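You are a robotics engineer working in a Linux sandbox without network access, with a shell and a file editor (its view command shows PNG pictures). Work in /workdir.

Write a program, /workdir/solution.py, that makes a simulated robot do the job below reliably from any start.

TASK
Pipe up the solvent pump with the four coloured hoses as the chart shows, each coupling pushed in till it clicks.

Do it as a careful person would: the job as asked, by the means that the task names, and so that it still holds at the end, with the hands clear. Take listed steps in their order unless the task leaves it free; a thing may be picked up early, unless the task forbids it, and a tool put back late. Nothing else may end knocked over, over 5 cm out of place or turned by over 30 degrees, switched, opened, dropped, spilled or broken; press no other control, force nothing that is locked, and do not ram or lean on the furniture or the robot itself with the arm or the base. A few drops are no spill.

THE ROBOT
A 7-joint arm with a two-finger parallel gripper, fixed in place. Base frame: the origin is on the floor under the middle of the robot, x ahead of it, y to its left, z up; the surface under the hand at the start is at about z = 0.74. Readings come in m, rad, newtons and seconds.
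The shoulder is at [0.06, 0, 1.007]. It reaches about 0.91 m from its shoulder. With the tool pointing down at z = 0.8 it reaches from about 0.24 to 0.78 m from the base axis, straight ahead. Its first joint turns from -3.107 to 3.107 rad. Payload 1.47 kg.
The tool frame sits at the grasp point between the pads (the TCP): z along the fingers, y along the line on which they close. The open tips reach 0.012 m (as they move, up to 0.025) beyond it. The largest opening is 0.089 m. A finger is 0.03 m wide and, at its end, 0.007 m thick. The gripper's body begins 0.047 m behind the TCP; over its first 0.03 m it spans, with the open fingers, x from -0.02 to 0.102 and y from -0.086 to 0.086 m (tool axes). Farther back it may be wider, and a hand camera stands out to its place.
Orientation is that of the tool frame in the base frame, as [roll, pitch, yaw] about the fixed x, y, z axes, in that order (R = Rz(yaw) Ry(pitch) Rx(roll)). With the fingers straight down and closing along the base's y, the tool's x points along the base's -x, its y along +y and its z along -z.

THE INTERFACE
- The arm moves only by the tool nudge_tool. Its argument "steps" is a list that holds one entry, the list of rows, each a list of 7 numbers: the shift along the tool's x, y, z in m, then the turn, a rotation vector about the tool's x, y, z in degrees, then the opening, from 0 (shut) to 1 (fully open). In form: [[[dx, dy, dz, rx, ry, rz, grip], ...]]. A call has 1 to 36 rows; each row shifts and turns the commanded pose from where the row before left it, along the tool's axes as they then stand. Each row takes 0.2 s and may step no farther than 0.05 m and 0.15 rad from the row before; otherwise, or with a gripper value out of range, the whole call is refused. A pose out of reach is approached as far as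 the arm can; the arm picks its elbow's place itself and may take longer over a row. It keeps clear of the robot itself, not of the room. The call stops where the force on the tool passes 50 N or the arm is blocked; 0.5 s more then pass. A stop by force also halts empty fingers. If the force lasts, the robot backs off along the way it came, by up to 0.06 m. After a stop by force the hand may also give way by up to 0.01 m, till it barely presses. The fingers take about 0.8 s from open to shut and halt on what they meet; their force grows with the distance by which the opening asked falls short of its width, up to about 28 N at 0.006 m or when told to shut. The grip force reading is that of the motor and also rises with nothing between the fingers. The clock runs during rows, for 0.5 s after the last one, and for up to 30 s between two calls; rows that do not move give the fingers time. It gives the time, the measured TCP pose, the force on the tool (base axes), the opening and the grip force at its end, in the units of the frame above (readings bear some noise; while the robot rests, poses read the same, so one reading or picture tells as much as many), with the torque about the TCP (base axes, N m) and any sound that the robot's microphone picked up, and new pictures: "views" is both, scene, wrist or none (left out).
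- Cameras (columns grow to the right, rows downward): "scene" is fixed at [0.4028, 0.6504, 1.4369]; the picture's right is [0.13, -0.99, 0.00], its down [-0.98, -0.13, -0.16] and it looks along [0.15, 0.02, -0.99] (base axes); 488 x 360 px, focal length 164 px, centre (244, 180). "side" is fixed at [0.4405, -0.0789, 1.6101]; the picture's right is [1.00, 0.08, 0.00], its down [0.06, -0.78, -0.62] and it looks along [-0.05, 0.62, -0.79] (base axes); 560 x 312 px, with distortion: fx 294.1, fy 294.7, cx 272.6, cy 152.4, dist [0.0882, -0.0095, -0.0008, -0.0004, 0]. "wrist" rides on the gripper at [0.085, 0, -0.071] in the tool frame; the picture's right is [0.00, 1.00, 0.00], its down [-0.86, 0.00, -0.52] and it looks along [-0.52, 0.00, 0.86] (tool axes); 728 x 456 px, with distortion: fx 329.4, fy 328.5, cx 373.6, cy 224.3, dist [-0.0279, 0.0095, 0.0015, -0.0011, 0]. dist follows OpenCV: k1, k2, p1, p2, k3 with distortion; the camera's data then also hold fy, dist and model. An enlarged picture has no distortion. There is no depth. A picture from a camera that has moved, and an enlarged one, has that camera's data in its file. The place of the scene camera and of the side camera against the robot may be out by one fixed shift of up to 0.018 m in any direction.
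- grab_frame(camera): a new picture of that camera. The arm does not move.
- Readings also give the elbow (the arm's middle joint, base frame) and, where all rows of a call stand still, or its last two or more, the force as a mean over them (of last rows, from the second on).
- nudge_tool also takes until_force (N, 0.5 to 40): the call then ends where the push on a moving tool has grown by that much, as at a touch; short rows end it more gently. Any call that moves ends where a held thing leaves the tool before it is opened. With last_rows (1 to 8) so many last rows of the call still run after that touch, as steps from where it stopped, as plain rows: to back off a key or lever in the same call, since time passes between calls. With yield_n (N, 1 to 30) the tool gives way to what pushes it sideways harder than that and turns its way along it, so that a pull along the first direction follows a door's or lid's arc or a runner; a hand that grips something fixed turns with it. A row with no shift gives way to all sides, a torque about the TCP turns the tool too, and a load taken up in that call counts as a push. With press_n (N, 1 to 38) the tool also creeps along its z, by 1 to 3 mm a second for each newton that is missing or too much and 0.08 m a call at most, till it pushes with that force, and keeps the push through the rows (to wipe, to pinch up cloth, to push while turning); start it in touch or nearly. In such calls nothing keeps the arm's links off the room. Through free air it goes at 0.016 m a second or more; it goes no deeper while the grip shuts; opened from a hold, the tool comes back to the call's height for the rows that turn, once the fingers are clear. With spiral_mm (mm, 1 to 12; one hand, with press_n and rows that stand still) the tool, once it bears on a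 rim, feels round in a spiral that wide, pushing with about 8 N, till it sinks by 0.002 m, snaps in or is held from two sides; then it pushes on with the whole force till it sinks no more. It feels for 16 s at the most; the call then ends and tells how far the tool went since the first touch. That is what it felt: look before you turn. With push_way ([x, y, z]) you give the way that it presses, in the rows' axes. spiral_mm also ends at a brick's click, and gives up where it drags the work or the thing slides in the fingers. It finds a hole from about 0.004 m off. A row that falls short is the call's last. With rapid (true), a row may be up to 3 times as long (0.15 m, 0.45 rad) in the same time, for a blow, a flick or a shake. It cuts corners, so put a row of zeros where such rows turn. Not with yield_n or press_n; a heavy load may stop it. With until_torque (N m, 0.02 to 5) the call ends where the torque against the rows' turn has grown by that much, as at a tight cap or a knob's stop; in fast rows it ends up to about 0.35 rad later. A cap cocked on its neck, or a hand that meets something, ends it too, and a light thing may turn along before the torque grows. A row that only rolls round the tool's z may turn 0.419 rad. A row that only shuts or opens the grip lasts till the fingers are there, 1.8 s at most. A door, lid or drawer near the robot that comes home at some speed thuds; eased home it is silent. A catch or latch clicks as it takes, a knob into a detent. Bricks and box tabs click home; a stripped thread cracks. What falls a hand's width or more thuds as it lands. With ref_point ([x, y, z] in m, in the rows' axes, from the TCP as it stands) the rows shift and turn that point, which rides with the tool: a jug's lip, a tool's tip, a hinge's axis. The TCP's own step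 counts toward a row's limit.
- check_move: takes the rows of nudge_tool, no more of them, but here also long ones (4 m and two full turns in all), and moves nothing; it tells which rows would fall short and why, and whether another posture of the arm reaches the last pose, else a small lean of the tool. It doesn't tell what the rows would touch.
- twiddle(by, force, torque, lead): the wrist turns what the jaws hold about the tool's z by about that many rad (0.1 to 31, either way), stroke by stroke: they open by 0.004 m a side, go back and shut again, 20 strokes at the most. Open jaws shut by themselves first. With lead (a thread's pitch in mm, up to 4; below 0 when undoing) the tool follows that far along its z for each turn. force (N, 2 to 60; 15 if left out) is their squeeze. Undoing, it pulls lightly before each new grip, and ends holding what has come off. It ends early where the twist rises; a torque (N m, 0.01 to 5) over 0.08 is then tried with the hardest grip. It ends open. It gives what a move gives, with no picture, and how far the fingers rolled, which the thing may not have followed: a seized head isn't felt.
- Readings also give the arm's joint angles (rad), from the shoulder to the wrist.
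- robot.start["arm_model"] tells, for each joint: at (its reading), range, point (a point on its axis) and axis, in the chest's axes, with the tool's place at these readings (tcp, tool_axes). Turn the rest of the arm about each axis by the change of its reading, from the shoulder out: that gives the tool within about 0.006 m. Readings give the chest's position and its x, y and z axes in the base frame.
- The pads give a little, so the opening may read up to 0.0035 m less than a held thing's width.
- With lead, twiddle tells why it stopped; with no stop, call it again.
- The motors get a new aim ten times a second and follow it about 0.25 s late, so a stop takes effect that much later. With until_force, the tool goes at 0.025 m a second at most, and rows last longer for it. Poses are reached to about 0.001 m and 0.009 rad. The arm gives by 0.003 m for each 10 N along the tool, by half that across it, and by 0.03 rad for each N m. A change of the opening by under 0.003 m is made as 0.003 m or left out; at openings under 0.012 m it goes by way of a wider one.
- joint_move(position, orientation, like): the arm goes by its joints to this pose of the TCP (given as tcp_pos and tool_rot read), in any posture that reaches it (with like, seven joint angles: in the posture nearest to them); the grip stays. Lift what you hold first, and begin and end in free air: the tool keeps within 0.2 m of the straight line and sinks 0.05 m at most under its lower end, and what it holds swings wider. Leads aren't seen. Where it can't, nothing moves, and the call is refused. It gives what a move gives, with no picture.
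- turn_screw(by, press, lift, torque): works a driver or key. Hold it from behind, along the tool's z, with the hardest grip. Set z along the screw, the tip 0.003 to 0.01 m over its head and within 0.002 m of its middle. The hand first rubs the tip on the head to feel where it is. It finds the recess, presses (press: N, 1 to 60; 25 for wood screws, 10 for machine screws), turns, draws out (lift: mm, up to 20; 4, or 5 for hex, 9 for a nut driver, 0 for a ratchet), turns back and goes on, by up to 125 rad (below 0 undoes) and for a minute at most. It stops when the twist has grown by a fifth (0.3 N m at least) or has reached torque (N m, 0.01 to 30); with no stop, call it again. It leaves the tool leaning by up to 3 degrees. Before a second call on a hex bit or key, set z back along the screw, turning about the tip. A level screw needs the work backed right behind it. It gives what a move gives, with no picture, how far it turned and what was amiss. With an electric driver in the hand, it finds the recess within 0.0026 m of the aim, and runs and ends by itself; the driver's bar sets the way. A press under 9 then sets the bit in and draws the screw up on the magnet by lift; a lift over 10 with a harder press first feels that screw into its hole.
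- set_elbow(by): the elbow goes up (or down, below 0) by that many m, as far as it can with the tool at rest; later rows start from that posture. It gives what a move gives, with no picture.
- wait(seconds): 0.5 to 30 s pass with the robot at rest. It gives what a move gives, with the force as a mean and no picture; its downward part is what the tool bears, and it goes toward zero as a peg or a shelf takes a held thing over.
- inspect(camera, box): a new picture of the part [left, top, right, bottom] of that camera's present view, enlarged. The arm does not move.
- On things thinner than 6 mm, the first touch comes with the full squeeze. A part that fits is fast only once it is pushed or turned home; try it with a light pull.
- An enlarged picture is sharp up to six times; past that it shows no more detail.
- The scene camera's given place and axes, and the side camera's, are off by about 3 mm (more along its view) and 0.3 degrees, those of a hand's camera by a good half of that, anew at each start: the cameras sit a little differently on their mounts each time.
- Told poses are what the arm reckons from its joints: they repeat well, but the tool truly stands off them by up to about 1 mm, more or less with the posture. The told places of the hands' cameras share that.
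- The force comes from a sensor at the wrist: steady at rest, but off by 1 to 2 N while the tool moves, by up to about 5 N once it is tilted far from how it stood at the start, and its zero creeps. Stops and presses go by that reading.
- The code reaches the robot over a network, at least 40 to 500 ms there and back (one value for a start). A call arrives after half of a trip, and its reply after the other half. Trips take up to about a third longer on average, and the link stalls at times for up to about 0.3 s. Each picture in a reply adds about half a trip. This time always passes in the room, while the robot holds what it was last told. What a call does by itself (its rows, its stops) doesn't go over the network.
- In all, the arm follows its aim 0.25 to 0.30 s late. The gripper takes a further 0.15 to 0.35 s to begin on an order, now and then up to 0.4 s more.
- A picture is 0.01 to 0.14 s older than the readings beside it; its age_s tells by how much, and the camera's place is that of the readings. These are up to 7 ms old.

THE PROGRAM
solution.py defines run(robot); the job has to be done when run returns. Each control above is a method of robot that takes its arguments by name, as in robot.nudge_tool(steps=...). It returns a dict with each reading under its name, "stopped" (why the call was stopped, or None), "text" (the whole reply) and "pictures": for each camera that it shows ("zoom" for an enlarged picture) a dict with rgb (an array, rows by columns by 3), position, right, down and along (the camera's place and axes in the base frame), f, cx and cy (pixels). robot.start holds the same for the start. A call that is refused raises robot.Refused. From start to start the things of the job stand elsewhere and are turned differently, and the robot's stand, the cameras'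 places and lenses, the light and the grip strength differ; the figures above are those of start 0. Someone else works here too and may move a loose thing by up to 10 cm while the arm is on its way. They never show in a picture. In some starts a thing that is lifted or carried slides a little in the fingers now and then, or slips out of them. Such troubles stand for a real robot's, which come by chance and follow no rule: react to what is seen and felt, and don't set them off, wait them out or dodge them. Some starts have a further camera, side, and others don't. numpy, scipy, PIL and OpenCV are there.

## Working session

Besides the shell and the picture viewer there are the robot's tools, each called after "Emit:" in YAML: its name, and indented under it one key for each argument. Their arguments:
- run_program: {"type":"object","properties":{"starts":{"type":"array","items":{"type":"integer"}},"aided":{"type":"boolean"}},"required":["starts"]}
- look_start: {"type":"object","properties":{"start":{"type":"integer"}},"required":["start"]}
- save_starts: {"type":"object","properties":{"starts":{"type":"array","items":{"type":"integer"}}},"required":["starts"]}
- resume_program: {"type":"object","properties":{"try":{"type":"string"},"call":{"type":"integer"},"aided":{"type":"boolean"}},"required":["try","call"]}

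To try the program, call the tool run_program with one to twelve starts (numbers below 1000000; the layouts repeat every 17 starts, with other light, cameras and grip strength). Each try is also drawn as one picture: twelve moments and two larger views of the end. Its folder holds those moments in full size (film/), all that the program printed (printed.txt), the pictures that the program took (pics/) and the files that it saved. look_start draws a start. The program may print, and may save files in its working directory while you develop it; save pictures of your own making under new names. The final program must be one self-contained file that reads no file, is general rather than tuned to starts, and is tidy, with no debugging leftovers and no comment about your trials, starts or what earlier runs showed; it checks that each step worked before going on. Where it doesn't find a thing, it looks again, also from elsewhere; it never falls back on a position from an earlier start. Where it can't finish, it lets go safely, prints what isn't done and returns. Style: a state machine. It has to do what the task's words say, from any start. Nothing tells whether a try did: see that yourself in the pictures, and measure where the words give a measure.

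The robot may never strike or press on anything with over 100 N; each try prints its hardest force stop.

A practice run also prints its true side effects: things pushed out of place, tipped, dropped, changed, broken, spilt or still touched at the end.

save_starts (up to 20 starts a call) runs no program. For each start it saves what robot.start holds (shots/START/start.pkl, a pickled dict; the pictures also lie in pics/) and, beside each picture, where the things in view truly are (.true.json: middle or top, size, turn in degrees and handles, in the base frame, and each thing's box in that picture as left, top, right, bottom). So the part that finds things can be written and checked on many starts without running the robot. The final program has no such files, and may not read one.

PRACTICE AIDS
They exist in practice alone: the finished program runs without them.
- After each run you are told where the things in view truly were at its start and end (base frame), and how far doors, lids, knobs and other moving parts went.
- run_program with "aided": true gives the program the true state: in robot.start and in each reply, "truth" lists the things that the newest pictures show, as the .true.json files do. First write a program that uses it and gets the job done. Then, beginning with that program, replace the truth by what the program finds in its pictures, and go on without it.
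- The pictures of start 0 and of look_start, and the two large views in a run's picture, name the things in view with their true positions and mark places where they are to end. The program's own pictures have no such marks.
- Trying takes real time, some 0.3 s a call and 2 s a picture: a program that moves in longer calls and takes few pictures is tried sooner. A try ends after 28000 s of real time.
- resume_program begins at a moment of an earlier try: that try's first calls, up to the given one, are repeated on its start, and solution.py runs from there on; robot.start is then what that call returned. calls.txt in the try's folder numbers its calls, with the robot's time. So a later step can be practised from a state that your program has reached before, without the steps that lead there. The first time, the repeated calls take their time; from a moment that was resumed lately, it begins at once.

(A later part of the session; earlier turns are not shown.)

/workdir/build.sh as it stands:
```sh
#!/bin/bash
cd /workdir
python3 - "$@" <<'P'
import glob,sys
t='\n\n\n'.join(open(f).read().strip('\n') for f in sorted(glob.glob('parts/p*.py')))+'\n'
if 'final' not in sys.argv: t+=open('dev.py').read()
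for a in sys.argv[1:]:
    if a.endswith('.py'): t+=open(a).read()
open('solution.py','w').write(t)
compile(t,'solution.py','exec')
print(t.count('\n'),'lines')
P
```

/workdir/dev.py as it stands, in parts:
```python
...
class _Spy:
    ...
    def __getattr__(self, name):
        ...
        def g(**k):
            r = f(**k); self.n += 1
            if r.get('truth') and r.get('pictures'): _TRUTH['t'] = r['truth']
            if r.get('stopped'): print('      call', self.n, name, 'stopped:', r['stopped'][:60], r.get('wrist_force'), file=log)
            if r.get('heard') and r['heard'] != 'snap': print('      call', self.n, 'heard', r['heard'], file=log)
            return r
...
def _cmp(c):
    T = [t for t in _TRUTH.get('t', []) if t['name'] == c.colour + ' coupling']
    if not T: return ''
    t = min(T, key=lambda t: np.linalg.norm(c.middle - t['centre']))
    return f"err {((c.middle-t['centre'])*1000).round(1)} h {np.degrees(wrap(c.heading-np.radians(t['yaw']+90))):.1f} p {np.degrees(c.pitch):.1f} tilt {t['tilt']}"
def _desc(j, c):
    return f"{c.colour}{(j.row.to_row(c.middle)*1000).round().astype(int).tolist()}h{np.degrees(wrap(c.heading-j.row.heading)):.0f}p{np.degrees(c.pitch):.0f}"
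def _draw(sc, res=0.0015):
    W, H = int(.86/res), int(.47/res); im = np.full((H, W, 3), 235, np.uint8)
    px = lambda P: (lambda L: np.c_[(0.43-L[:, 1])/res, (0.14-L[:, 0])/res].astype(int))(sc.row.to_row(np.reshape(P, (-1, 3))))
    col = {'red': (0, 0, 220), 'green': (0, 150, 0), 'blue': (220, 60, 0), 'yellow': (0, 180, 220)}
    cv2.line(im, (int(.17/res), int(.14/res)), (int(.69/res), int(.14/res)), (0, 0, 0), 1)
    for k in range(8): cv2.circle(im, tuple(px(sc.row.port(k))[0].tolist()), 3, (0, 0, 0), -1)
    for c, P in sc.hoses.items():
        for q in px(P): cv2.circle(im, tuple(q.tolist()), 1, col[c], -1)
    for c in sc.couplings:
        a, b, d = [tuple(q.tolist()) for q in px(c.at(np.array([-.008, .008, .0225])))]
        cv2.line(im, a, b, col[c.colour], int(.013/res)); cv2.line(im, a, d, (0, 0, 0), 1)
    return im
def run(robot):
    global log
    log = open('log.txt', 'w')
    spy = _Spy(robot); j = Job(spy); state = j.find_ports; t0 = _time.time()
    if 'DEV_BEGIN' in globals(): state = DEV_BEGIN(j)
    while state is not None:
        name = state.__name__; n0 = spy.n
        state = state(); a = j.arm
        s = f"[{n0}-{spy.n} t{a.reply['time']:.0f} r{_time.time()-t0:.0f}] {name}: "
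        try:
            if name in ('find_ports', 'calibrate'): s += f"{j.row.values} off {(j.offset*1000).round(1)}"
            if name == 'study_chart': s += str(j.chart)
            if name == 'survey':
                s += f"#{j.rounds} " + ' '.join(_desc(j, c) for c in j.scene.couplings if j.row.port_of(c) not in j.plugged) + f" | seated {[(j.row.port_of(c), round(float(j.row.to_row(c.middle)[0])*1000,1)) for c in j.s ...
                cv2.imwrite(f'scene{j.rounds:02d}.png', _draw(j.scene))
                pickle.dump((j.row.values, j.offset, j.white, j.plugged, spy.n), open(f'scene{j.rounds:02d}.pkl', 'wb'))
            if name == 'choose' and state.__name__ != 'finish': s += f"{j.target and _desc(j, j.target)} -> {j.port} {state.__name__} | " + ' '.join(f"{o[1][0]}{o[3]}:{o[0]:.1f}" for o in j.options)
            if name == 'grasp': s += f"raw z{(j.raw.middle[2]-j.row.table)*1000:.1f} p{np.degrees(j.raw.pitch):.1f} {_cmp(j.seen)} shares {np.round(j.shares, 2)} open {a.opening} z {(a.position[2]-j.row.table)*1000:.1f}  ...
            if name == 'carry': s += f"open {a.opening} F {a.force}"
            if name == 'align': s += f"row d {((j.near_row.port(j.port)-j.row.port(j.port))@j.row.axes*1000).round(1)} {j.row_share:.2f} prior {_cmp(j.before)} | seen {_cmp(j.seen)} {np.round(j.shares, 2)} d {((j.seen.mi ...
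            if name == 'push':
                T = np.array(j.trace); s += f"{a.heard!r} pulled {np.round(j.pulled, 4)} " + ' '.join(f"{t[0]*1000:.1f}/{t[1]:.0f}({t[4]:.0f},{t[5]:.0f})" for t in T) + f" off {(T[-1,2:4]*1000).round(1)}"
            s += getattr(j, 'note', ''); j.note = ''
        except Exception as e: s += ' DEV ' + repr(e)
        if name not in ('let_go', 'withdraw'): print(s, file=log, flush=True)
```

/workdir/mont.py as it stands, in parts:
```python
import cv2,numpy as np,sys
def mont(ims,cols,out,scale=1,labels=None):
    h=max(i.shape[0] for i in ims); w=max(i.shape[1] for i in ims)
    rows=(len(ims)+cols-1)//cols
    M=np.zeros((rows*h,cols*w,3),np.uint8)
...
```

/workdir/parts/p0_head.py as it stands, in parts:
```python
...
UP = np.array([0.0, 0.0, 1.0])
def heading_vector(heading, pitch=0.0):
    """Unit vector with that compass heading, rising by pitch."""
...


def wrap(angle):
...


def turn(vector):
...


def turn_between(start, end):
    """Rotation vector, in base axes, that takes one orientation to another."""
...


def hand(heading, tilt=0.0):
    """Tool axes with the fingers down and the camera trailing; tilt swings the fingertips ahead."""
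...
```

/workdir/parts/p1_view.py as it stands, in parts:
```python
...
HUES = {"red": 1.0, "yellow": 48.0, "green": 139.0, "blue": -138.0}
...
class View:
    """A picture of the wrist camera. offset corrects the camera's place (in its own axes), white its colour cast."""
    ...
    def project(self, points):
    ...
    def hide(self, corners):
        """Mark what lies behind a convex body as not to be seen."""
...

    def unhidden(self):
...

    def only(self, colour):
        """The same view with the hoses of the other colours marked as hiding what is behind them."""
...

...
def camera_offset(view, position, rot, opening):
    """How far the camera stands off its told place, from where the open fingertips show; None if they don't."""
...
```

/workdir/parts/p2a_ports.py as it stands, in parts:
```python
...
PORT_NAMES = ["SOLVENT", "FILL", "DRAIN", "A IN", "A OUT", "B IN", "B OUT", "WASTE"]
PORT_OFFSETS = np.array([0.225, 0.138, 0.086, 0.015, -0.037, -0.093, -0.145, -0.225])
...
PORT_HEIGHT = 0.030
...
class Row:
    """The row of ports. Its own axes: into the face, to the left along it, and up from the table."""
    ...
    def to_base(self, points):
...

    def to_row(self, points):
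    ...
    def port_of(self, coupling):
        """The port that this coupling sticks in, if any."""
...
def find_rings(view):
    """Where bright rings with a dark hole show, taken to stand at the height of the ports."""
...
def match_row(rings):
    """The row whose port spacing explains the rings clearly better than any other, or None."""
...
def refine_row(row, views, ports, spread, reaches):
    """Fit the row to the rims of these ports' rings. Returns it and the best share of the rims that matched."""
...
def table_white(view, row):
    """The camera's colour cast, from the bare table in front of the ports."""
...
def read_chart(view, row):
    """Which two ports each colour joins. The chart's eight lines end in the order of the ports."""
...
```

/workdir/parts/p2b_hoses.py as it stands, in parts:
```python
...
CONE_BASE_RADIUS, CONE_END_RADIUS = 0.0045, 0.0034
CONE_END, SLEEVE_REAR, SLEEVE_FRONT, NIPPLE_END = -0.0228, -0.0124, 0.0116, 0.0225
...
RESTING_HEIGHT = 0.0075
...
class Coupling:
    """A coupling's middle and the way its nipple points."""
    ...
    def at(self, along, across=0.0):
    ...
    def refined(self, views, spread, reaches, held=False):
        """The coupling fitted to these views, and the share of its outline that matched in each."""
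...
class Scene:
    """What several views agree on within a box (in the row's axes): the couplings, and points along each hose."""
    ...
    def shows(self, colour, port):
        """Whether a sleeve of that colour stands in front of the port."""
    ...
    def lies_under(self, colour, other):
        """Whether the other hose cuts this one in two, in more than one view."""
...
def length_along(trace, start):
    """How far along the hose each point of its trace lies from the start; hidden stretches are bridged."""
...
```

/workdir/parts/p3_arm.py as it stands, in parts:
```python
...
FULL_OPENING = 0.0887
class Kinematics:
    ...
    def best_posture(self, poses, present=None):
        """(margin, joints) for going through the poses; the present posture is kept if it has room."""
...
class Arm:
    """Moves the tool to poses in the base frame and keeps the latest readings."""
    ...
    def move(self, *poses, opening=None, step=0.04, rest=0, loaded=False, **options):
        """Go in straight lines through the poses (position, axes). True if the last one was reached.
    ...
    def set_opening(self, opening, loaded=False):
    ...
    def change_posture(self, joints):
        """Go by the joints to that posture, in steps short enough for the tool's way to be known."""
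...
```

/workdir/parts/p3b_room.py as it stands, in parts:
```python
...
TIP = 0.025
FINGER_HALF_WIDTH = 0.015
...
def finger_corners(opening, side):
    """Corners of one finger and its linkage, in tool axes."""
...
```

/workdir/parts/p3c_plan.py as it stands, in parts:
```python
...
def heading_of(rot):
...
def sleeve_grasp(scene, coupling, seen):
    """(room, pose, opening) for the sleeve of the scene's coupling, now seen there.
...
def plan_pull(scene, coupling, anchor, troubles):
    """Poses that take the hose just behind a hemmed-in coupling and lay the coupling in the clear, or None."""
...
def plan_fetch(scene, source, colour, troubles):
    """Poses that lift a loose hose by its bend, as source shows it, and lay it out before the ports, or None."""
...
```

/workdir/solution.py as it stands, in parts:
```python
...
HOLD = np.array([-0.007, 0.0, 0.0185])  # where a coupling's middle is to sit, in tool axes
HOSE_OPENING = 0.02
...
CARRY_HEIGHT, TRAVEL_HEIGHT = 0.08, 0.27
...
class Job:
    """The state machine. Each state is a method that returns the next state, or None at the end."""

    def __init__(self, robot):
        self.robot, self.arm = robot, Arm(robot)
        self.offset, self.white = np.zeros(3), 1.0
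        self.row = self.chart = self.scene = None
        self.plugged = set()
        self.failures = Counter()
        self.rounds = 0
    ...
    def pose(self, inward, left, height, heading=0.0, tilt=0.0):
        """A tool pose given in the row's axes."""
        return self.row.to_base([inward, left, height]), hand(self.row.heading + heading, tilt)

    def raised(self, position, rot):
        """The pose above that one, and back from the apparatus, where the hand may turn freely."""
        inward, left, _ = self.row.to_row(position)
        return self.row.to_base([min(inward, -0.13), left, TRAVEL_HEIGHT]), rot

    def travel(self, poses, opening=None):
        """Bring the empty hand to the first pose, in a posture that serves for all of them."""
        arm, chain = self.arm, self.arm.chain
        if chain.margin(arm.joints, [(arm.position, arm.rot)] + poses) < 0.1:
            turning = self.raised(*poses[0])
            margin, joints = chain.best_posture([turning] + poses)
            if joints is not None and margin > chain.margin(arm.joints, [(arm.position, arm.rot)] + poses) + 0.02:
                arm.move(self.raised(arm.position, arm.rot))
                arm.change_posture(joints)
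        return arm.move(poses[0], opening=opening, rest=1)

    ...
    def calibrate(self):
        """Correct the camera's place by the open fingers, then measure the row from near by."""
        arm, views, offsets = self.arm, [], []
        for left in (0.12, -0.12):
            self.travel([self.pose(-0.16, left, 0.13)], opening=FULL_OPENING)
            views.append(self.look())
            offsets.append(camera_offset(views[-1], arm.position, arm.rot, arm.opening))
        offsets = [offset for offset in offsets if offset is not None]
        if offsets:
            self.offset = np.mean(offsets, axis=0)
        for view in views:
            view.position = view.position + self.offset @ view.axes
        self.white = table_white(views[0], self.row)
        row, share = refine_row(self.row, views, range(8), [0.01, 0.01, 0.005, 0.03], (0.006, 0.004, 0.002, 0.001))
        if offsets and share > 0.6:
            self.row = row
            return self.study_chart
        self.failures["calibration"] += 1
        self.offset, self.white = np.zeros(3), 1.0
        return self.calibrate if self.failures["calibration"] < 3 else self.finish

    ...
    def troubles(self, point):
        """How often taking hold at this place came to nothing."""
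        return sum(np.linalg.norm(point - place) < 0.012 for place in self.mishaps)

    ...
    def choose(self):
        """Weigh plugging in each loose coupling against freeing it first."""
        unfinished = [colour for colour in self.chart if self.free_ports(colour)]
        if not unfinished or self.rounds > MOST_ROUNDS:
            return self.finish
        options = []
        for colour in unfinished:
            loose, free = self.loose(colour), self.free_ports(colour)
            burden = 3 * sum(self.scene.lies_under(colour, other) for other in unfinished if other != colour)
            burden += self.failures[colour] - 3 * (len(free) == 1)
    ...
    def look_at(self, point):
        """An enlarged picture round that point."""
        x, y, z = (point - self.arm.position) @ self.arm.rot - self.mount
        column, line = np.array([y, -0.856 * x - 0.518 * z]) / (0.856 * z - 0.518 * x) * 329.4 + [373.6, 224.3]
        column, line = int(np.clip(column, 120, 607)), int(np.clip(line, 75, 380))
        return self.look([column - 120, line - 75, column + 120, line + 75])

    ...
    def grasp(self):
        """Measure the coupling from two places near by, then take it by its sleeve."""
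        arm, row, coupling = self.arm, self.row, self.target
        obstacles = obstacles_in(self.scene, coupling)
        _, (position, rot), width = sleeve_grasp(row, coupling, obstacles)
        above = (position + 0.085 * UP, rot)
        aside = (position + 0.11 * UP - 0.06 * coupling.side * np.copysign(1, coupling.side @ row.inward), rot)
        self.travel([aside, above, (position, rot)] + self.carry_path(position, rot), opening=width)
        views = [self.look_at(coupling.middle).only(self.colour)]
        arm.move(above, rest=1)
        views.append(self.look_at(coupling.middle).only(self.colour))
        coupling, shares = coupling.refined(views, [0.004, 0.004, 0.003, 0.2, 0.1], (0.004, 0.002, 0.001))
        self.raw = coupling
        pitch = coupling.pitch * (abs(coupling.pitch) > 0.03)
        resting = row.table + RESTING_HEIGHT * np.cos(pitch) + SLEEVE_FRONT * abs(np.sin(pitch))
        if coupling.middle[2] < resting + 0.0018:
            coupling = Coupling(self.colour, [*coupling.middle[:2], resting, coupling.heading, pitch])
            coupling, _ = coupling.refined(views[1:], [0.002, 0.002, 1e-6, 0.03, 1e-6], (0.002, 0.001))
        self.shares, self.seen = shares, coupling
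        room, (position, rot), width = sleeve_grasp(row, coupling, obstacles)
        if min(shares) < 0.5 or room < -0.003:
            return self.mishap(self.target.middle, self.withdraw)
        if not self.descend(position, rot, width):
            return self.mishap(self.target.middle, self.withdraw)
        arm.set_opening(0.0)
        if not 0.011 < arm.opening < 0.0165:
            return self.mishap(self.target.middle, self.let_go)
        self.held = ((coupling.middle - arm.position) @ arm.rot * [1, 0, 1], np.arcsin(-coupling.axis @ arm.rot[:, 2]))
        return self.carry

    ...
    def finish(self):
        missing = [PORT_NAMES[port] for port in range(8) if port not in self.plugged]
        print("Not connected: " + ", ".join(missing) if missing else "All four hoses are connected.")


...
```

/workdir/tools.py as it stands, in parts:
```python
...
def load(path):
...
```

View /workdir/v/a.png

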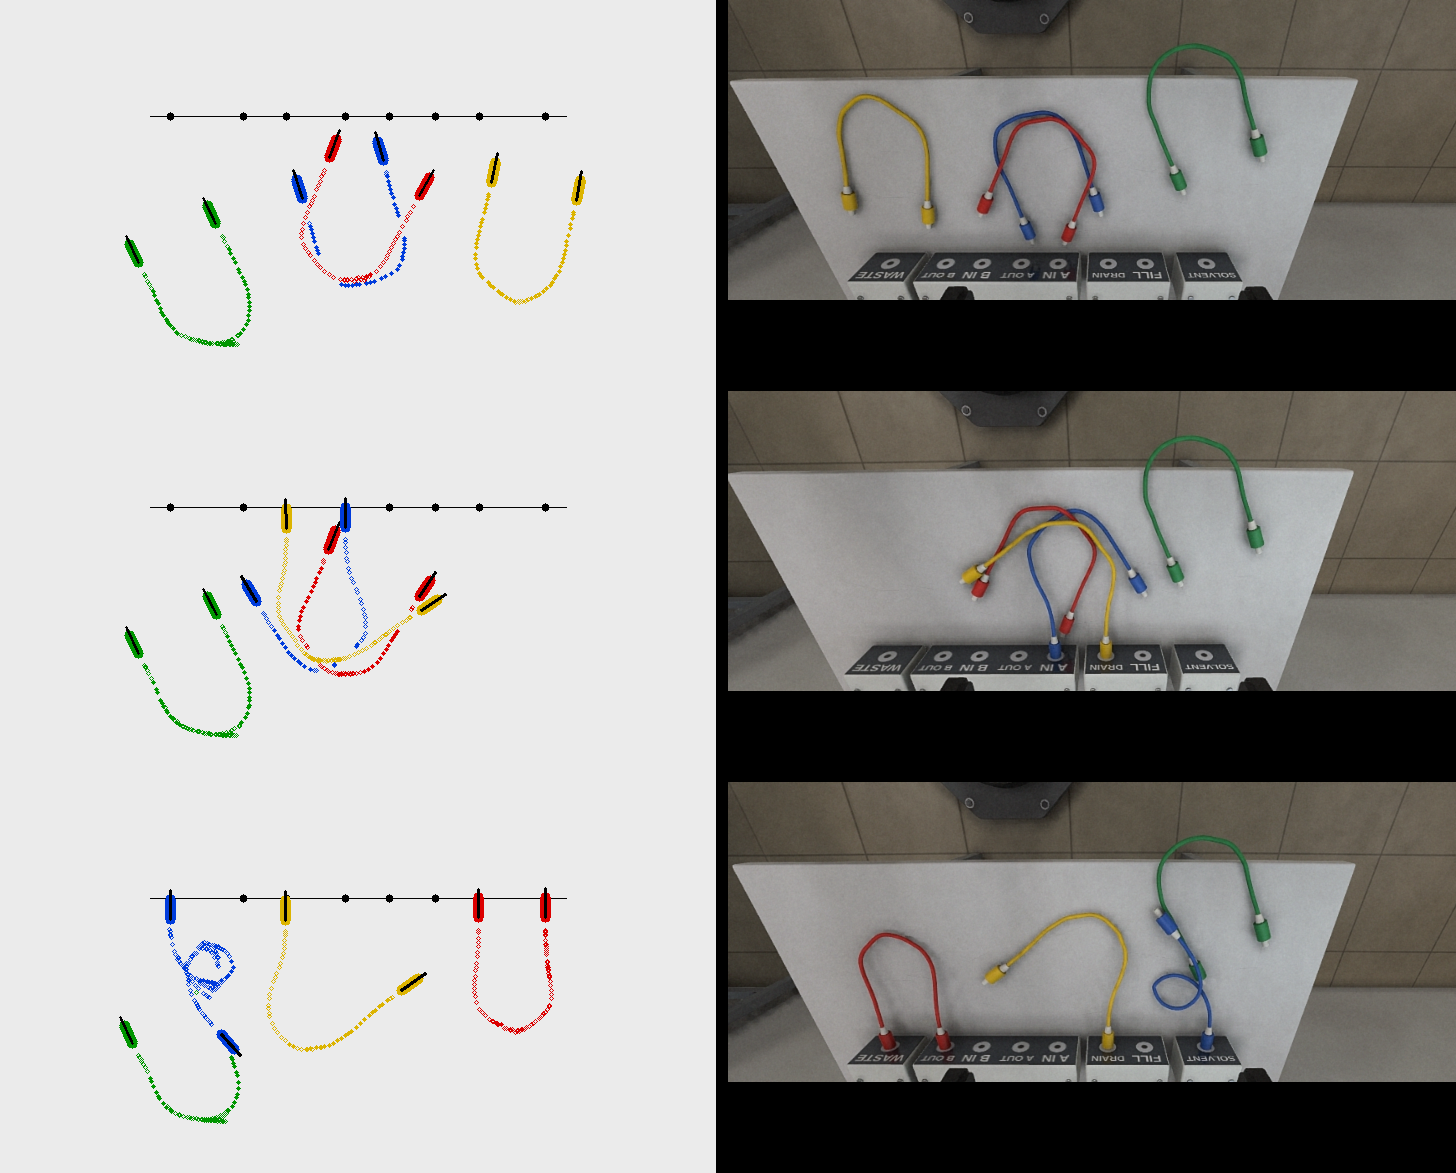

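```bash
cd /workdir; cat > parts/p4_job.py <<'E'
# ---------------------------------------------------------------------------- the job

MOST_ROUNDS = 36
SEAT_DEPTH = NIPPLE_END - SLEEVE_FRONT
SEARCH = 0.001 * np.array([(0, 0), (0, 0), (0, -2), (0, 2), (2, 0), (-2, 0)])
# where the hand stands to survey the table: inward, left, height, heading and tilt
LOOKOUTS = [(-0.2, 0.25, 0.3, 0.0, 0.0), (-0.07, 0.12, 0.24, 0.0, -0.42), (-0.2, 0.0, 0.33, 0.0, 0.0),
            (-0.07, -0.12, 0.24, 0.0, -0.42), (-0.2, -0.25, 0.3, 0.0, 0.0)]
IN_FRONT = ((-0.31, -0.41, 0.0025), (0.04, 0.41, 0.07))
BEHIND = ((0.0, -0.33, 0.07), (0.095, 0.33, 0.16))


class Job:
    """The state machine. Each state is a method that returns the next state, or None at the end."""

    def __init__(self, robot):
        self.robot, self.arm = robot, Arm(robot)
        self.first_view, self.first_pose = View(robot.start["pictures"]["wrist"]), (self.arm.position, self.arm.rot)
        self.offset, self.white = np.zeros(3), 1.0
        self.row = self.chart = self.lookouts = self.scene = None
        self.plugged, self.rounds = set(), 0
        self.failures, self.mishaps = Counter(), []
        # the step in hand: the hose, its coupling, the port, and how the hose is to be moved
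        self.colour = self.target = self.port = self.path = None
        self.held = self.socket = self.lowest = None
        self.attempts = 0

    def run(self):
        state = self.find_ports
        while state is not None:
            state = state()

    # ---- looking and getting about

    def look(self, box=None):
        if box is None:
            reply = self.robot.grab_frame(camera="wrist")
        else:
            reply = self.robot.inspect(camera="wrist", box=box)
        view = View(next(iter(reply["pictures"].values())), self.offset, self.white)
        for side in (1, -1):
            corners = finger_corners(self.arm.opening, side) * [1.05, 1.0, 1.0] + [0, side * 0.0005, 0]
            for first in range(0, len(corners) - 4, 4):
                view.hide(self.arm.position + corners[first:first + 8] @ self.arm.rot.T)
        return view

    def look_at(self, point, zoom):
        """An enlarged picture round that point."""
        position, rot = self.first_pose
        pixel = self.first_view.project([position + rot @ self.arm.rot.T @ (point - self.arm.position)])[0]
        size = np.array(self.first_view.grey.shape[::-1])
        corner = np.clip(pixel - size / zoom / 2, 0, size - size / zoom - 1)
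        return self.look(np.r_[corner, corner + size / zoom].astype(int).tolist())

    def pose(self, inward, left, height, heading=0.0, tilt=0.0):
        """A tool pose given in the row's axes."""
        return self.row.to_base([inward, left, height]), hand(self.row.heading + heading, tilt)

    def within_reach(self, inward, *rest):
        """That pose, drawn back from the ports as far as the arm's reach demands."""
        while inward > -0.2 and self.arm.chain.best_posture([self.pose(inward + 0.02, *rest)])[1] is None:
            inward -= 0.02
        return self.pose(inward, *rest)

    def raised(self, position, rot):
        """The pose above that one, and back from the apparatus, where the hand may turn freely."""
        inward, left, _ = self.row.to_row(position)
        return self.row.to_base([min(inward, -0.13), left, TRAVEL_HEIGHT]), rot

    def travel(self, poses, opening):
        """Bring the empty hand to the first pose, in a posture that serves for all of them."""
        arm, chain = self.arm, self.arm.chain
        present = chain.margin(arm.joints, [(arm.position, arm.rot)] + poses)
        if present < 0.1:
            margin, joints = chain.best_posture([self.raised(*poses[0])] + poses)
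            if margin > present + 0.02:
                arm.move(self.raised(arm.position, arm.rot))
                arm.change_posture(joints)
        return arm.move(poses[0], opening=opening, rest=1)

    def descend(self, position, rot, opening):
        """Come down to the pose by feel. Returns how far above it the hand has stopped."""
        arm = self.arm
        arm.move((position + 0.035 * UP, rot), opening=opening, rest=2, until_force=8)
        if not arm.reply["stopped"]:
            aim = position + np.clip(position + 0.035 * UP - arm.position, -0.002, 0.002)
            arm.move((aim + 0.006 * UP, rot), step=0.005, until_force=5)
            if not arm.reply["stopped"]:
                arm.move((aim, rot), step=0.002, until_force=5)
        if arm.reply["stopped"]:
            arm.move((arm.position + 0.0005 * UP, rot))
        self.lowest = arm.position[2]
        return arm.position[2] - position[2]

    # ---- getting to know the place

    def find_ports(self):
        arm, view = self.arm, self.first_view
        bearing, height = np.arctan2(arm.position[1], arm.position[0]), max(arm.position[2], 1.05)
        for swing in (0.0, 0.45, -0.45, 0.9, -0.9, None):
            self.row = match_row(find_rings(view))
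            if self.row is not None:
                return self.calibrate
            if swing is not None:
                arm.move((0.33 * heading_vector(bearing + swing) + height * UP, hand(bearing + swing + 0.1)), rest=1)
                view = self.look()
        return self.finish

    def calibrate(self):
        """Correct the camera's place by the open fingers, then measure the row from near by."""
        arm, views, offsets = self.arm, [], []
        for left in (0.12, -0.12):
            self.travel([self.pose(-0.16, left + 0.03 * self.failures["row"], 0.13)], FULL_OPENING)
            views.append(self.look())
            offsets.append(camera_offset(views[-1], arm.position, arm.rot, arm.opening))
        offsets = [offset for offset in offsets if offset is not None]
        offset = np.mean(offsets, axis=0) if offsets else np.zeros(3)
        for view in views:
            view.position = view.position + offset @ view.axes
        row, share = refine_row(self.row, views, range(8), [0.01, 0.01, 0.005, 0.03], (0.006, 0.004, 0.002, 0.001))
        if not offsets or share < 0.6:
            self.failures["row"] += 1
            return self.calibrate if self.failures["row"] < 3 else self.finish
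        self.row, self.offset, self.white = row, offset, table_white(views[0], row)
        self.lookouts = [self.within_reach(*lookout) for lookout in LOOKOUTS]
        return self.study_chart

    def study_chart(self):
        for inward, left, height, tilt in [(-0.05, 0.0, 0.3, 1.1), (-0.05, 0.05, 0.27, 1.2), (0.0, -0.05, 0.33, 1.0)]:
            self.travel([self.pose(inward, left, height, 0.0, tilt)], FULL_OPENING)
            self.chart = read_chart(self.look(), self.row)
            if self.chart is not None:
                return self.survey
        return self.finish

    # ---- deciding

    def survey(self):
        """Map the hoses afresh, and check that what was plugged in still is."""
        self.rounds += 1
        views = []
        for pose in self.lookouts[::1 if self.row.to_row(self.arm.position)[1] > 0 else -1]:
            self.travel([pose], FULL_OPENING)
            views.append(self.look())
        self.scene = Scene(self.row, views, *IN_FRONT)
        self.plugged = {port for colour, ports in self.chart.items() for port in ports
                        if port in self.plugged and self.scene.shows(colour, port)}
        return self.choose

    def free_ports(self, colour):
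        return [port for port in self.chart[colour] if port not in self.plugged]

    def seated(self, colour):
        """The couplings of that colour that are plugged in."""
        return [Coupling(colour, [*(self.row.port(port) - SLEEVE_FRONT * self.row.inward), self.row.heading, 0.0])
                for port in self.chart[colour] if port in self.plugged]

    def loose(self, colour):
        return [c for c in self.scene.couplings if c.colour == colour
                and all(np.linalg.norm(c.middle - other.middle) > 0.014 for other in self.seated(colour))]

    def other_end(self, coupling):
        others = self.seated(coupling.colour) + [c for c in self.loose(coupling.colour) if c is not coupling]
        return others[0] if others else None

    def troubles(self, point):
        """How often taking hold at this place came to nothing."""
        return sum(np.linalg.norm(point - place) < 0.012 for place in self.mishaps)

    def mishap(self, place, then):
        self.mishaps.append(place)
        self.failures[self.colour] += 0.5
        return then

    def port_for(self, coupling):
        """The left end of a hose's bend goes to its left port, so that the hose doesn't cross itself."""
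        free, other = self.free_ports(coupling.colour), self.other_end(coupling)
        bend = np.vstack([self.scene.hoses[coupling.colour], coupling.middle]).mean(axis=0)
        leftness = (coupling.middle - bend) @ coupling.side - (other is not None and (other.middle - bend) @ other.side)
        return free[0] if leftness > 0 else free[-1]

    def plugging_cost(self, coupling, port):
        """Low where the hose needn't cross itself on the way."""
        other = self.other_end(coupling)
        if other is None:
            return 1.0
        outward = 1 if port == self.chart[coupling.colour][0] else -1
        return 30 * np.clip(0.06 - outward * (PORT_OFFSETS[port] - self.row.to_row(other.middle)[1]), 0, 0.1)

    def choose(self):
        """Weigh plugging in each loose coupling against freeing it first."""
        unfinished = [colour for colour in self.chart if self.free_ports(colour)]
        if not unfinished or self.rounds > MOST_ROUNDS:
            return self.finish
        options = []
        for colour in unfinished:
            loose, free = self.loose(colour), self.free_ports(colour)
            burden = 3 * sum(self.scene.lies_under(colour, other) for other in unfinished if other != colour)
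            burden += self.failures[colour] - 4 * (len(free) == 1)
            if len(loose) < len(free):
                options.append((burden + 2.5, self.prepare_fetch, colour, None, None))
            for coupling in loose:
                port, room = self.port_for(coupling), sleeve_grasp(self.scene, coupling, coupling)[0]
                cost = burden + self.plugging_cost(coupling, port)
                if self.row.port_of(coupling) in free:
                    options.append((cost - 10, self.shove, colour, coupling, self.row.port_of(coupling)))
                elif room > 0 and self.troubles(coupling.middle) < 2:
                    options.append((cost - min(room / 0.008, 1), self.grasp, colour, coupling, port))
                else:
                    options.append((cost + 2.2, self.prepare_pull, colour, coupling, None))
        self.options = sorted(options, key=lambda option: option[0])
        return self.next_option

    def next_option(self):
        if not self.options:
            self.failures["choice"] += 1
            self.mishaps = []
            return self.survey if self.failures["choice"] < 3 else self.finish
        _, state, self.colour, self.target, self.port = self.options.pop(0)
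        return state

    # ---- plugging one coupling in

    def unwinding(self, heading):
        """The target's heading from the row's, counted so that turning it to 0 leaves a plain bend in the hose."""
        heading, other = wrap(heading - self.row.heading), self.other_end(self.target)
        if other is None:
            return heading
        outward = 1 if self.port == self.chart[self.colour][0] else -1
        splay = wrap(outward * (other.heading - self.row.heading) + 0.7) - 0.7
        bend = wrap(np.pi / 2 - outward * heading + splay) + np.pi / 2
        if np.linalg.norm(self.target.middle - other.middle) < 0.26 * np.cos(bend / 2):
            bend += 2 * np.pi
        return outward * (splay + np.pi - bend)

    def carry_path(self, position, rot):
        """From the grasp up, round, and down in front of the port."""
        inward, left, _ = self.row.to_row(position)
        heading = self.unwinding(heading_of(rot))
        start, end = np.array([min(inward, -0.06), left]), np.array([-0.06, PORT_OFFSETS[self.port]])
        path = [(position + 0.02 * UP - 0.004 * self.row.inward, rot)]
        path += [self.pose(*(start + share * (end - start)), CARRY_HEIGHT, heading * (1 - share))
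                 for share in np.linspace(0, 1, 4)]
        return path + [self.pose(-0.045, end[1], PORT_HEIGHT + HOLD[2])]

    def grasp(self):
        """Measure the coupling from two places near by, then take it by its sleeve."""
        arm, row, coupling = self.arm, self.row, self.target
        _, (position, rot), opening = sleeve_grasp(self.scene, coupling, coupling)
        above = (position + 0.085 * UP, rot)
        aside = (position + 0.11 * UP - 0.06 * coupling.side * np.copysign(1, coupling.side @ row.inward), rot)
        self.travel([aside, above, (position, rot)] + self.carry_path(position, rot), opening)
        views = [self.look_at(coupling.middle, 3).only(self.colour)]
        arm.move(above, rest=1)
        views.append(self.look_at(coupling.middle, 3).only(self.colour))
        coupling, shares = coupling.refined(views, [0.004, 0.004, 0.003, 0.2, 0.1], (0.004, 0.002, 0.001))
        pitch = coupling.pitch * (abs(coupling.pitch) > 0.03)
        resting = row.table + RESTING_HEIGHT * np.cos(pitch) + SLEEVE_FRONT * abs(np.sin(pitch))
        if coupling.middle[2] < resting + 0.0018:
            coupling = Coupling(self.colour, [*coupling.middle[:2], resting, coupling.heading, pitch])
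            coupling, _ = coupling.refined(views[1:], [0.002, 0.002, 1e-6, 0.03, 1e-6], (0.002, 0.001))
        room, (position, rot), opening = sleeve_grasp(self.scene, self.target, coupling)
        if min(shares) < 0.5 or room < -0.003:
            return self.mishap(self.target.middle, self.withdraw)
        self.descend(position, rot, opening)
        if (coupling.middle - arm.position) @ arm.rot[:, 2] > TIP - 0.001:
            return self.mishap(self.target.middle, self.withdraw)
        arm.set_opening(0.0)
        if not 0.011 < arm.opening < 0.0165:
            return self.mishap(self.target.middle, self.let_go)
        self.held = ((coupling.middle - arm.position) @ arm.rot * [1, 0, 1], np.arcsin(-coupling.axis @ arm.rot[:, 2]))
        return self.carry

    def carry(self):
        arm = self.arm
        arrived = arm.move(*self.carry_path(arm.position, arm.rot), step=0.02, rest=2, until_force=8)
        self.attempts = 0
        if arm.opening < 0.009:
            return self.mishap(self.target.middle, self.let_go)
        return self.align if arrived else self.mishap(self.target.middle, self.put_down)

    def in_hand(self, middle, pitch):
        axis = self.arm.rot @ [-np.cos(pitch), 0, -np.sin(pitch)]
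        return Coupling(self.colour, [*(self.arm.position + self.arm.rot @ middle),
                                      np.arctan2(axis[1], axis[0]), np.arcsin(axis[2])])

    def align(self):
        """From just in front of the port, measure it and how the coupling now sits in the fingers."""
        arm, (middle, pitch) = self.arm, self.held
        near = [port for port in range(8) if abs(port - self.port) <= 1]
        row, _ = refine_row(self.row, [self.look()], near, [0.001, 0.002, 0.001, 0.001], (0.002, 0.001))
        self.socket = row.port(self.port)
        view = self.look_at(self.in_hand(middle, pitch).at(-0.003), 4).unhidden()
        fits = [self.in_hand(middle + [slide, 0, 0], pitch + tip).refined(
                    [view], [0.003, 0.0005, 0.002, 0.01, 0.1], (0.003, 0.0015, 0.0008), held=True)
                for slide, tip in [(0, 0), (0, 0.3), (0, -0.3), (0.005, 0), (-0.005, 0)]]
        coupling, (share,) = max(fits, key=lambda fit: fit[1][0] + 0.1 * (fit is fits[0]))
        self.held = ((coupling.middle - arm.position) @ arm.rot, np.arcsin(-coupling.axis @ arm.rot[:, 2]))
        if share < 0.5 or abs(self.held[1]) > 0.45 or self.held[0][0] > 0.001:
            return self.mishap(self.target.middle, self.put_down)
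        return self.push

    def press(self, mouth, rot, rise):
        """Push from the pose at the port's mouth, giving way sideways, till a snap or a stop. Returns the depth.

        The hand goes up by rise once the nipple has entered, which levels a coupling that sits askew.
        """
        arm, inward = self.arm, self.row.inward
        arm.move((mouth - 0.003 * inward, rot), step=0.005, rest=2)
        zero, arm.heard, risen = arm.force, "", 0.0
        arm.move((arm.aim + (mouth - arm.position) + 0.002 * inward + 0.0005 * UP, arm.aim_rot),
                 step=0.0015, rest=2, loaded=True)
        for _ in range(25):
            depth, force = (arm.position - mouth) @ inward, arm.force - zero
            thrust = -force @ inward
            aside = force + thrust * inward
            if "snap" in arm.heard or thrust > 26 or (thrust > 8 and depth < 0.002) or depth > SEAT_DEPTH + 0.008:
                break
            lift = np.clip(rise * (depth > 0.0018) - risen, -0.002, 0.002)
            risen += lift
            step = (0.0022 * inward + 0.0005 * UP) * (np.linalg.norm(aside) < 4) * (1 - 250 * abs(lift))
            arm.move((arm.aim + step + lift * UP + np.clip(0.0002 * aside, -0.001, 0.001),
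                      turn(0.7 * turn_between(arm.rot, rot)) @ arm.aim_rot), rest=2, loaded=True)
        return (arm.position - mouth) @ inward

    def push(self):
        """Push the nipple in till it snaps, then try it with a light pull."""
        arm, inward, (middle, pitch) = self.arm, self.row.inward, self.held
        tilt = np.clip(-pitch, -0.07, 0.25)
        rot = hand(self.row.heading, tilt)
        nipple = middle + NIPPLE_END * np.array([-np.cos(pitch), 0, -np.sin(pitch)])
        mouth = self.socket - rot @ nipple + self.row.axes[:, 1:] @ SEARCH[self.attempts]
        depth = self.press(mouth, rot, NIPPLE_END * np.sin(pitch + tilt))
        home, snapped = arm.position, "snap" in arm.heard
        if snapped:
            arm.move((home - 0.003 * inward, arm.rot), step=0.003, rest=3, loaded=True)
            if (home - arm.position) @ inward < 0.0015:
                self.plugged.add(self.port)
        if snapped or depth > 0.005:
            arm.move((home, arm.rot), rest=1, loaded=True)
            return self.let_go if self.port in self.plugged else self.mishap(self.target.middle, self.let_go)
        arm.move((mouth - 0.016 * inward, hand(self.row.heading)), step=0.003, rest=2)
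        self.attempts += 1
        return self.align if self.attempts < len(SEARCH) else self.mishap(self.target.middle, self.put_down)

    def shove(self):
        """Push a coupling that stands part way in its port home, by the back of its sleeve."""
        arm, inward, rot = self.arm, self.row.inward, hand(self.row.heading)
        mouth = self.row.port(self.port) + HOLD[2] * UP - (NIPPLE_END - SLEEVE_REAR + FINGER_HALF_WIDTH) * inward
        self.travel([(mouth + 0.08 * UP, rot), (mouth, rot)], HOSE_OPENING)
        if self.descend(mouth - 0.003 * inward, rot, HOSE_OPENING) > 0.002:
            return self.mishap(self.target.middle, self.withdraw)
        arm.set_opening(2 * CONE_BASE_RADIUS + 0.001)
        depth = self.press(mouth, rot, 0.0)
        if "snap" in arm.heard or abs(depth - SEAT_DEPTH) < 0.0015:
            self.plugged.add(self.port)
        arm.move((arm.position - 0.002 * inward, rot), rest=1, loaded=True)
        return self.let_go if self.port in self.plugged else self.mishap(self.target.middle, self.let_go)

    # ---- freeing a coupling by its hose

    def anchor(self):
        """Where the hose leaves its plugged coupling, if it has one."""
        return next((coupling.at(CONE_END) for coupling in self.seated(self.colour)), None)

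    def prepare_pull(self):
        self.path = plan_pull(self.scene, self.target, self.anchor(), self.troubles)
        return self.take_hose if self.path is not None else self.next_option

    def prepare_fetch(self):
        """Plan for a hose with an end that can't be seen."""
        trace, anchor = self.scene.hoses[self.colour], self.anchor()
        if anchor is not None:
            lengths = length_along(trace, anchor)
            if np.isfinite(lengths).sum() < 6:
                return self.next_option
            last, before = trace[np.argsort(-np.where(np.isfinite(lengths), lengths, 0))[[0, 5]]]
            heading = np.arctan2(*(last - before)[1::-1])
            self.target = Coupling(self.colour, [*(last + 0.025 * heading_vector(heading)), heading, 0.0])
            return self.prepare_pull
        source = self.scene if len(trace) > 12 else Scene(self.row, self.scene.views, *BEHIND)
        self.path = plan_fetch(self.scene, source, self.colour, self.troubles)
        return self.take_hose if self.path is not None else self.next_option

    def take_hose(self):
        arm, (position, rot) = self.arm, self.path[0]
        self.travel([(position + 0.1 * UP, rot)] + self.path, HOSE_OPENING)
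        if self.descend(position - 0.001 * UP, rot, HOSE_OPENING) > 0.006:
            return self.mishap(position, self.withdraw)
        arm.set_opening(0.0)
        return self.mishap(position, self.move_hose if 0.0008 < arm.opening < 0.006 else self.let_go)

    def move_hose(self):
        arm = self.arm
        if not arm.move(*self.path[1:-1], step=0.02, until_force=6):
            return self.put_down
        arm.move(self.path[-1], step=0.004, until_force=4)
        return self.let_go

    # ---- letting go

    def put_down(self):
        """Lower what is held, clear of the ports if it is in front of them."""
        arm = self.arm
        inward = self.row.to_row(arm.position)[0]
        if -0.075 < inward < 0:
            arm.move((arm.position - (inward + 0.075) * self.row.inward, arm.rot), until_force=6)
        height = self.row.table + TIP + 0.003 if inward < 0 else self.lowest
        arm.move((arm.position * [1, 1, 0] + height * UP, arm.rot), step=0.004, until_force=4)
        return self.let_go

    def let_go(self):
        self.arm.set_opening(max(self.arm.opening + 0.011, 0.022), loaded=True)
        return self.withdraw

    def withdraw(self):
        """Rise clear. If a hose hangs on the fingers, give way to it and open wide."""
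        arm = self.arm
        arm.move((arm.aim + 0.06 * UP, arm.aim_rot), step=0.02, until_force=5)
        for _ in range(3):
            position, rot = self.raised(arm.aim, arm.aim_rot)
            arm.move((arm.aim * [1, 1, 0] + position[2] * UP, rot), (position, rot), opening=0.06, until_force=5)
            if not arm.reply["stopped"]:
                return self.survey
            way = arm.force / (np.linalg.norm(arm.force) + 1.0)
            arm.move((arm.position + 0.03 * way, arm.rot), opening=FULL_OPENING, rest=3, until_force=5)
        return self.finish

    def finish(self):
        missing = [PORT_NAMES[port] for port in range(8) if port not in self.plugged]
        print("Not connected: " + ", ".join(missing) if missing else "All four hoses are connected.")


def run(robot):
    Job(robot).run()
E
python3 - <<'E'
t=open('/workdir/dev.py').read()
a=t.index('def run(robot):')
t=t[:a].replace("        for q in px(P): cv2.circle(im, tuple(q.tolist()), 1, col[c], -1)","        for q, p in zip(px(P), P): cv2.circle(im, tuple(q.tolist()), 1 + int(p[2]-sc.row.table > .008), col[c], -1)")
t+='''_FITS = []; _MOVES = []
_ref = Coupling.refined
def _refined(self, *a, **k):
    r = _ref(self, *a, **k); _FITS.append(r); return r
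Coupling.refined = _refined
_take = Arm.take
def _took(self, reply):
    _take(self, reply); _MOVES.append((self.position, self.force))
Arm.take = _took
def _save(j, n):
    d = {k: v for k, v in vars(j).items() if k in ('offset', 'white', 'chart', 'lookouts', 'plugged', 'rounds', 'failures', 'mishaps', 'colour', 'port', 'held', 'socket', 'lowest', 'attempts', 'path')}
    d['row'] = j.row.values; d['target'] = j.target and (j.target.colour, j.target.values)
    _SAVED[n] = pickle.loads(pickle.dumps(d)); pickle.dump(_SAVED, open('states.pkl', 'wb'))
_SAVED = {}
def run(robot):
    global log
    log = open('log.txt', 'w')
    spy = _Spy(robot); j = Job(spy); state = j.find_ports; t0 = _time.time()
    if 'DEV_BEGIN' in globals(): state = DEV_BEGIN(j)
    while state is not None:
        name = state.__name__; n0 = spy.n; _FITS.clear(); _MOVES.clear()
        state = state(); a = j.arm; nxt = state and state.__name__
        s = f"[{spy.n} t{a.reply['time']:.0f} r{_time.time()-t0:.0f}] {name}: "
        try:
            _save(j, spy.n)
            if name in ('find_ports', 'calibrate'): s += f"{j.row.values} off {(j.offset*1000).round(1)}"
            if name == 'study_chart': s += str(j.chart)
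            if name == 'survey':
                s += f"#{j.rounds} " + ' '.join(_desc(j, c) for k in HUES for c in j.loose(k)) + f" | in {sorted(j.plugged)}"
                cv2.imwrite(f'scene{j.rounds:02d}.png', _draw(j.scene))
                pickle.dump((j.row.values, j.offset, j.white, j.plugged, spy.n), open(f'scene{j.rounds:02d}.pkl', 'wb'))
            if name == 'choose' and nxt != 'finish': s += ' '.join(f"{o[2][0]}{'' if o[4] is None else o[4]}{o[1].__name__.split('_')[-1][:2]}:{o[0]:.1f}" for o in j.options)
            if name == 'next_option': s += f"{nxt} {j.colour} {j.target and _desc(j, j.target)} {j.port}"
            if name == 'grasp': s += f"{_cmp(_FITS[-1][0])} sh {np.round(_FITS[0][1], 2)} open {a.opening} z {(a.position[2]-j.row.table)*1000:.1f} held {j.held and ((j.held[0]*1000).round(1), round(float(j.held[1]), 2))} -> {nxt}"
            if name == 'carry': s += f"open {a.opening} F {a.force} -> {nxt}"
            if name == 'align': s += f"{_cmp(j.in_hand(*j.held))} sh {[round(float(f[1][0]), 2) for f in _FITS]} held {(j.held[0]*1000).round(1)} -> {nxt}"
            if name in ('push', 'shove'):
                k = 0 if name == 'push' else max(0, len(_MOVES) - 14)
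                P = np.array([m[0] for m in _MOVES[k:]]); F = np.array([m[1] for m in _MOVES[k:]]); P = (P - P[0]) @ j.row.axes * 1000; F = -(F - F[0]) @ j.row.axes
                s += f"{a.heard!r} " + ' '.join(f"{p[0]-3:.1f}/{f[0]:.0f}({f[1]:.0f},{f[2]:.0f})" for p, f in zip(P[1:], F[1:])) + f" off {P[-2,1:].round(1)} -> {nxt}"
            if name == 'take_hose': s += f"open {a.opening} z {(a.position[2] - j.row.table) * 1000:.1f} path {[(j.row.to_row(p) * 1000).round().astype(int).tolist() for p, _ in j.path]} -> {nxt}"
        except Exception as e: s += ' DEV ' + repr(e)
        if name not in ('let_go', 'withdraw', 'prepare_pull') and not (name == 'carry' and nxt == 'align'): print(s, file=log, flush=True)
'''
open('/workdir/dev.py','w').write(t)
E
cat > x_res.py <<'E'
def DEV_BEGIN(j):
    rv,off,white,plugged,n=pickle.load(open('/workdir/runs/011_start1/scene15.pkl','rb'))
    j.row,j.offset,j.white,j.plugged=Row(*rv),off,white,{0,2,6,7}
    j.chart={'red': [6, 7], 'yellow': [2, 5], 'green': [1, 4], 'blue': [0, 3]}
    j.lookouts=[j.within_reach(*l) for l in LOOKOUTS]
    j.colour,j.port='yellow',5; j.held=(np.array([-.0063,0,.0182]),0.004); j.target=j.in_hand(*j.held); j.arm.grip=0.0; j.lowest=.77
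    return j.align
E
./build.sh x_res.py; sed -n 403,408p runs/011_start1/calls.txt
```

```text
1375 lines
403 899.4 s nudge_tool
404 901.6 s nudge_tool
405 908.2 s nudge_tool
406 908.6 s grab_frame
407 909.3 s inspect
408 911.6 s nudge_tool
```

```bash
cd /workdir; python3 - <<'E'
t=open('/workdir/dev.py').read()
t=t.replace("""    spy = _Spy(robot); j = Job(spy); state = j.find_ports; t0 = _time.time()
""","""    spy = _Spy(robot)
    if 'DEV_START' in globals():
        s0 = pickle.load(open(f'/workdir/shots/{DEV_START % 17}/start.pkl', 'rb')); spy.start = {**s0, **{k: v for k, v in robot.start.items() if k != 'pictures'}}
    j = Job(spy); state = j.find_ports; t0 = _time.time()
    if 'DEV_START' in globals():
        j.first_view = View(robot.grab_frame(camera='wrist')['pictures']['wrist'])
""")
t+='''def _restore(j, D, n):
    S = pickle.load(open(f'/workdir/runs/{D}/states.pkl', 'rb')); d = dict(S[max(k for k in S if k <= n)])
    j.row = Row(*d.pop('row')); t = d.pop('target'); j.target = t and Coupling(*t); vars(j).update(d)
'''
open('/workdir/dev.py','w').write(t)
E
cat >> x_res.py <<'E'
DEV_START=1
MOST_ROUNDS=3
E
./build.sh x_res.py
```

```text
1385 lines
```

Emit:
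resume_program:
  try: "011_start1"
  call: 405
  aided: true

```text
start 1: the program ran to its end; ended at 1228 s after 143 calls; force stops 0; side effects: none; picture: runs/012_start1/film.png
truly, at the start (base frame, m): green hose middle [0.278, 0.372, 0.743]; green coupling middle [0.336, 0.459, 0.747], turned -64.0 degrees; green coupling middle [0.382, 0.366, 0.747], turned -64.0 degrees; red hose middle [0.356, 0.202, 0.749]; red coupling middle [0.462, 0.22, 0.748], turned -111.0 degrees; red coupling middle [0.416, 0.11, 0.748], turned -119.0 degrees; blue hose middle [0.35, 0.184, 0.743]; blue coupling middle [0.413, 0.26, 0.747], turned -74.0 degrees; blue coupling middle [0.458, 0.162, 0.747], turned -76.0 degrees; yellow hose middle [0.333, -0.004, 0.743]; yellow coupling middle [0.432, 0.028, 0.747], turned -102.0 degrees; yellow coupling middle [0.41, -0.074, 0.747], turned -102.0 degrees
truly, at the end (base frame, m): green hose middle [0.287, 0.386, 0.743]; green coupling middle [0.338, 0.467, 0.747], turned -67.0 degrees; green coupling middle [0.397, 0.389, 0.747], turned -64.0 degrees; red hose middle [0.397, 0.005, 0.757]; red coupling middle [0.488, 0.045, 0.77], turned -90.0 degrees; red coupling middle [0.488, -0.035, 0.77], turned -90.0 degrees; blue hose middle [0.411, 0.311, 0.762]; blue coupling middle [0.488, 0.415, 0.77], turned -89.0 degrees; blue coupling middle [0.488, 0.205, 0.77], turned -91.0 degrees; yellow hose middle [0.405, 0.188, 0.754]; yellow coupling middle [0.487, 0.276, 0.77], turned -89.0 degrees; yellow coupling middle [0.488, 0.097, 0.769], turned -90.0 degrees
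Not connected: FILL, A OUT
```

```bash
cd /workdir; cut -c1-420 runs/012_start1/log.txt; python3 mont.py v/a.png 4 0.8 runs/012_start1/scene*.png
```

```text
[2 t915 r9] align: err [-14.   -0.2  28.3] h 0.1 p -11.9 tilt 88 sh [0.35, 0.18, 0.32, 0.27, 0.31] held [ 20.9  -0.5 -11. ] -> put_down
[4 t922 r20] put_down: 
[22 t960 r63] survey: #1 yellow[-43, -49, 8]h-19p1 green[-103, 200, 9]h26p3 green[-162, 278, 9]h23p1 blue[-13, 15, 30]h2p2 blue[-48, 120, 9]h12p3 | in [2, 6, 7]
[22 t960 r63] choose: b3sh:-10.0 y5gr:-4.5 g4gr:-1.0 b0gr:-0.2 g1gr:2.0
[22 t960 r63] next_option: shove blue blue[-13, 15, 30]h2p2 3
[42 t1004 r101] shove: '' -1.1/-0(-1,-0) 1.4/-0(-0,-0) 3.6/-0(-0,-0) 4.7/2(-0,-0) 5.0/6(0,-1) 5.8/8(0,-1) 5.9/11(1,-2) 6.1/14(1,-2) 6.1/18(1,-4) 6.1/21(1,-3) 6.2/24(1,-4) 6.1/28(1,-3) 3.7/-1(-1,-1) off [-0.4  2.5] -> let_go
[61 t1045 r147] survey: #2 yellow[-43, -49, 7]h-19p1 green[-103, 200, 9]h26p3 green[-162, 278, 8]h22p1 blue[-48, 120, 9]h12p3 | in [2, 3, 6, 7]
[61 t1045 r148] choose: y5gr:-4.5 b0gr:-4.2 g4gr:-1.0 g1gr:2.0
[61 t1045 r148] next_option: grasp yellow yellow[-43, -49, 7]h-19p1 5
[69 t1070 r171] grasp: err [-0.6  0.1 -1.1] h 0.4 p 0.0 tilt 90 sh [1. 1.] open 0.0148 z 26.0 held (array([-6.7, -0. , 18.5]), -0.0) -> carry
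[72 t1077 r190] align: err [-1.1 -0.5  0.6] h 0.0 p 7.6 tilt 97 sh [0.91, 0.91, 0.55, 0.91, 0.5] held [-6.8 -0.1 18.3] -> push
[85 t1100 r228] push: 'snap' 1.6/2(-0,-0) 3.1/5(0,-2) 3.6/6(-0,2) 4.9/6(-0,3) 5.9/10(1,-0) 6.4/12(1,1) 7.0/16(1,-1) 7.3/21(2,-2) 9.7/17(0,3) 11.2/20(0,0) 11.1/-3(-1,2) 11.2/1(-0,-0) off [-0.2  1. ] -> let_go
[98 t1130 r268] survey: #3 green[-103, 199, 10]h26p5 green[-162, 278, 9]h23p1 blue[-48, 119, 9]h14p2 | in [2, 3, 5, 6, 7]
[98 t1130 r268] choose: b0gr:-4.6 g4gr:-1.0 g1gr:2.0
[98 t1130 r268] next_option: grasp blue blue[-48, 119, 9]h14p2 0
[106 t1153 r292] grasp: err [-0.5 -0.3 -0.1] h -0.4 p 0.0 tilt 90 sh [1. 1.] open 0.0148 z 26.0 held (array([-6.7,  0. , 18.5]), 0.0) -> carry
[109 t1162 r315] align: err [-0.8  0.1 -0.4] h 0.2 p 2.5 tilt 92 sh [0.77, 0.82, 0.77, 0.64, 0.77] held [-6.6 -0.1 17.9] -> push
[122 t1186 r353] push: 'snap' 0.3/5(4,-4) 0.4/4(2,-2) 2.1/4(1,-1) 2.9/6(1,-1) 4.6/5(-1,1) 5.2/9(1,0) 5.8/11(1,-1) 6.2/13(2,-0) 6.7/15(3,-1) 10.8/13(-0,2) 10.7/-3(-2,2) 10.7/1(-0,0) off [-0.1  0.8] -> let_go
[141 t1227 r404] survey: #4 green[-162, 278, 9]h23p1 green[-103, 200, 9]h25p3 | in [0, 2, 3, 5, 6, 7]
[141 t1227 r404] choose: 
[141 t1227 r404] finish: 
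```

View /workdir/v/a.png

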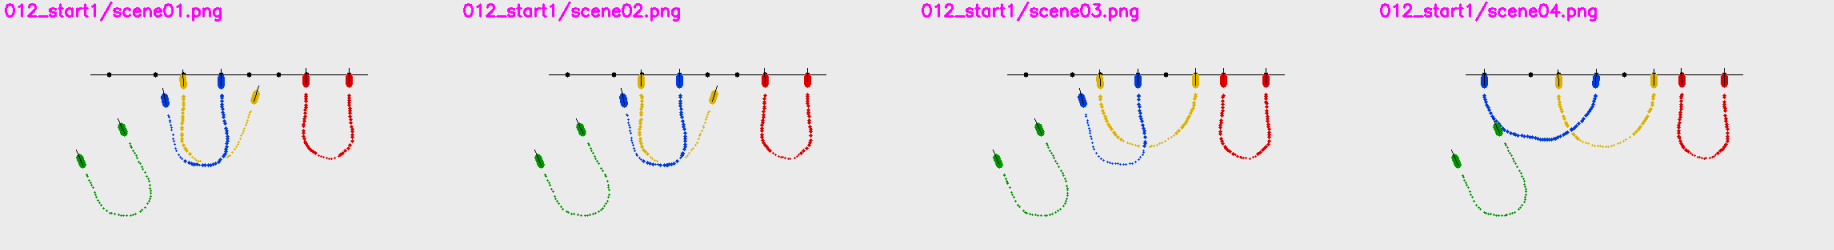

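```bash
cd /workdir; ./build.sh
```

```text
1376 lines
```

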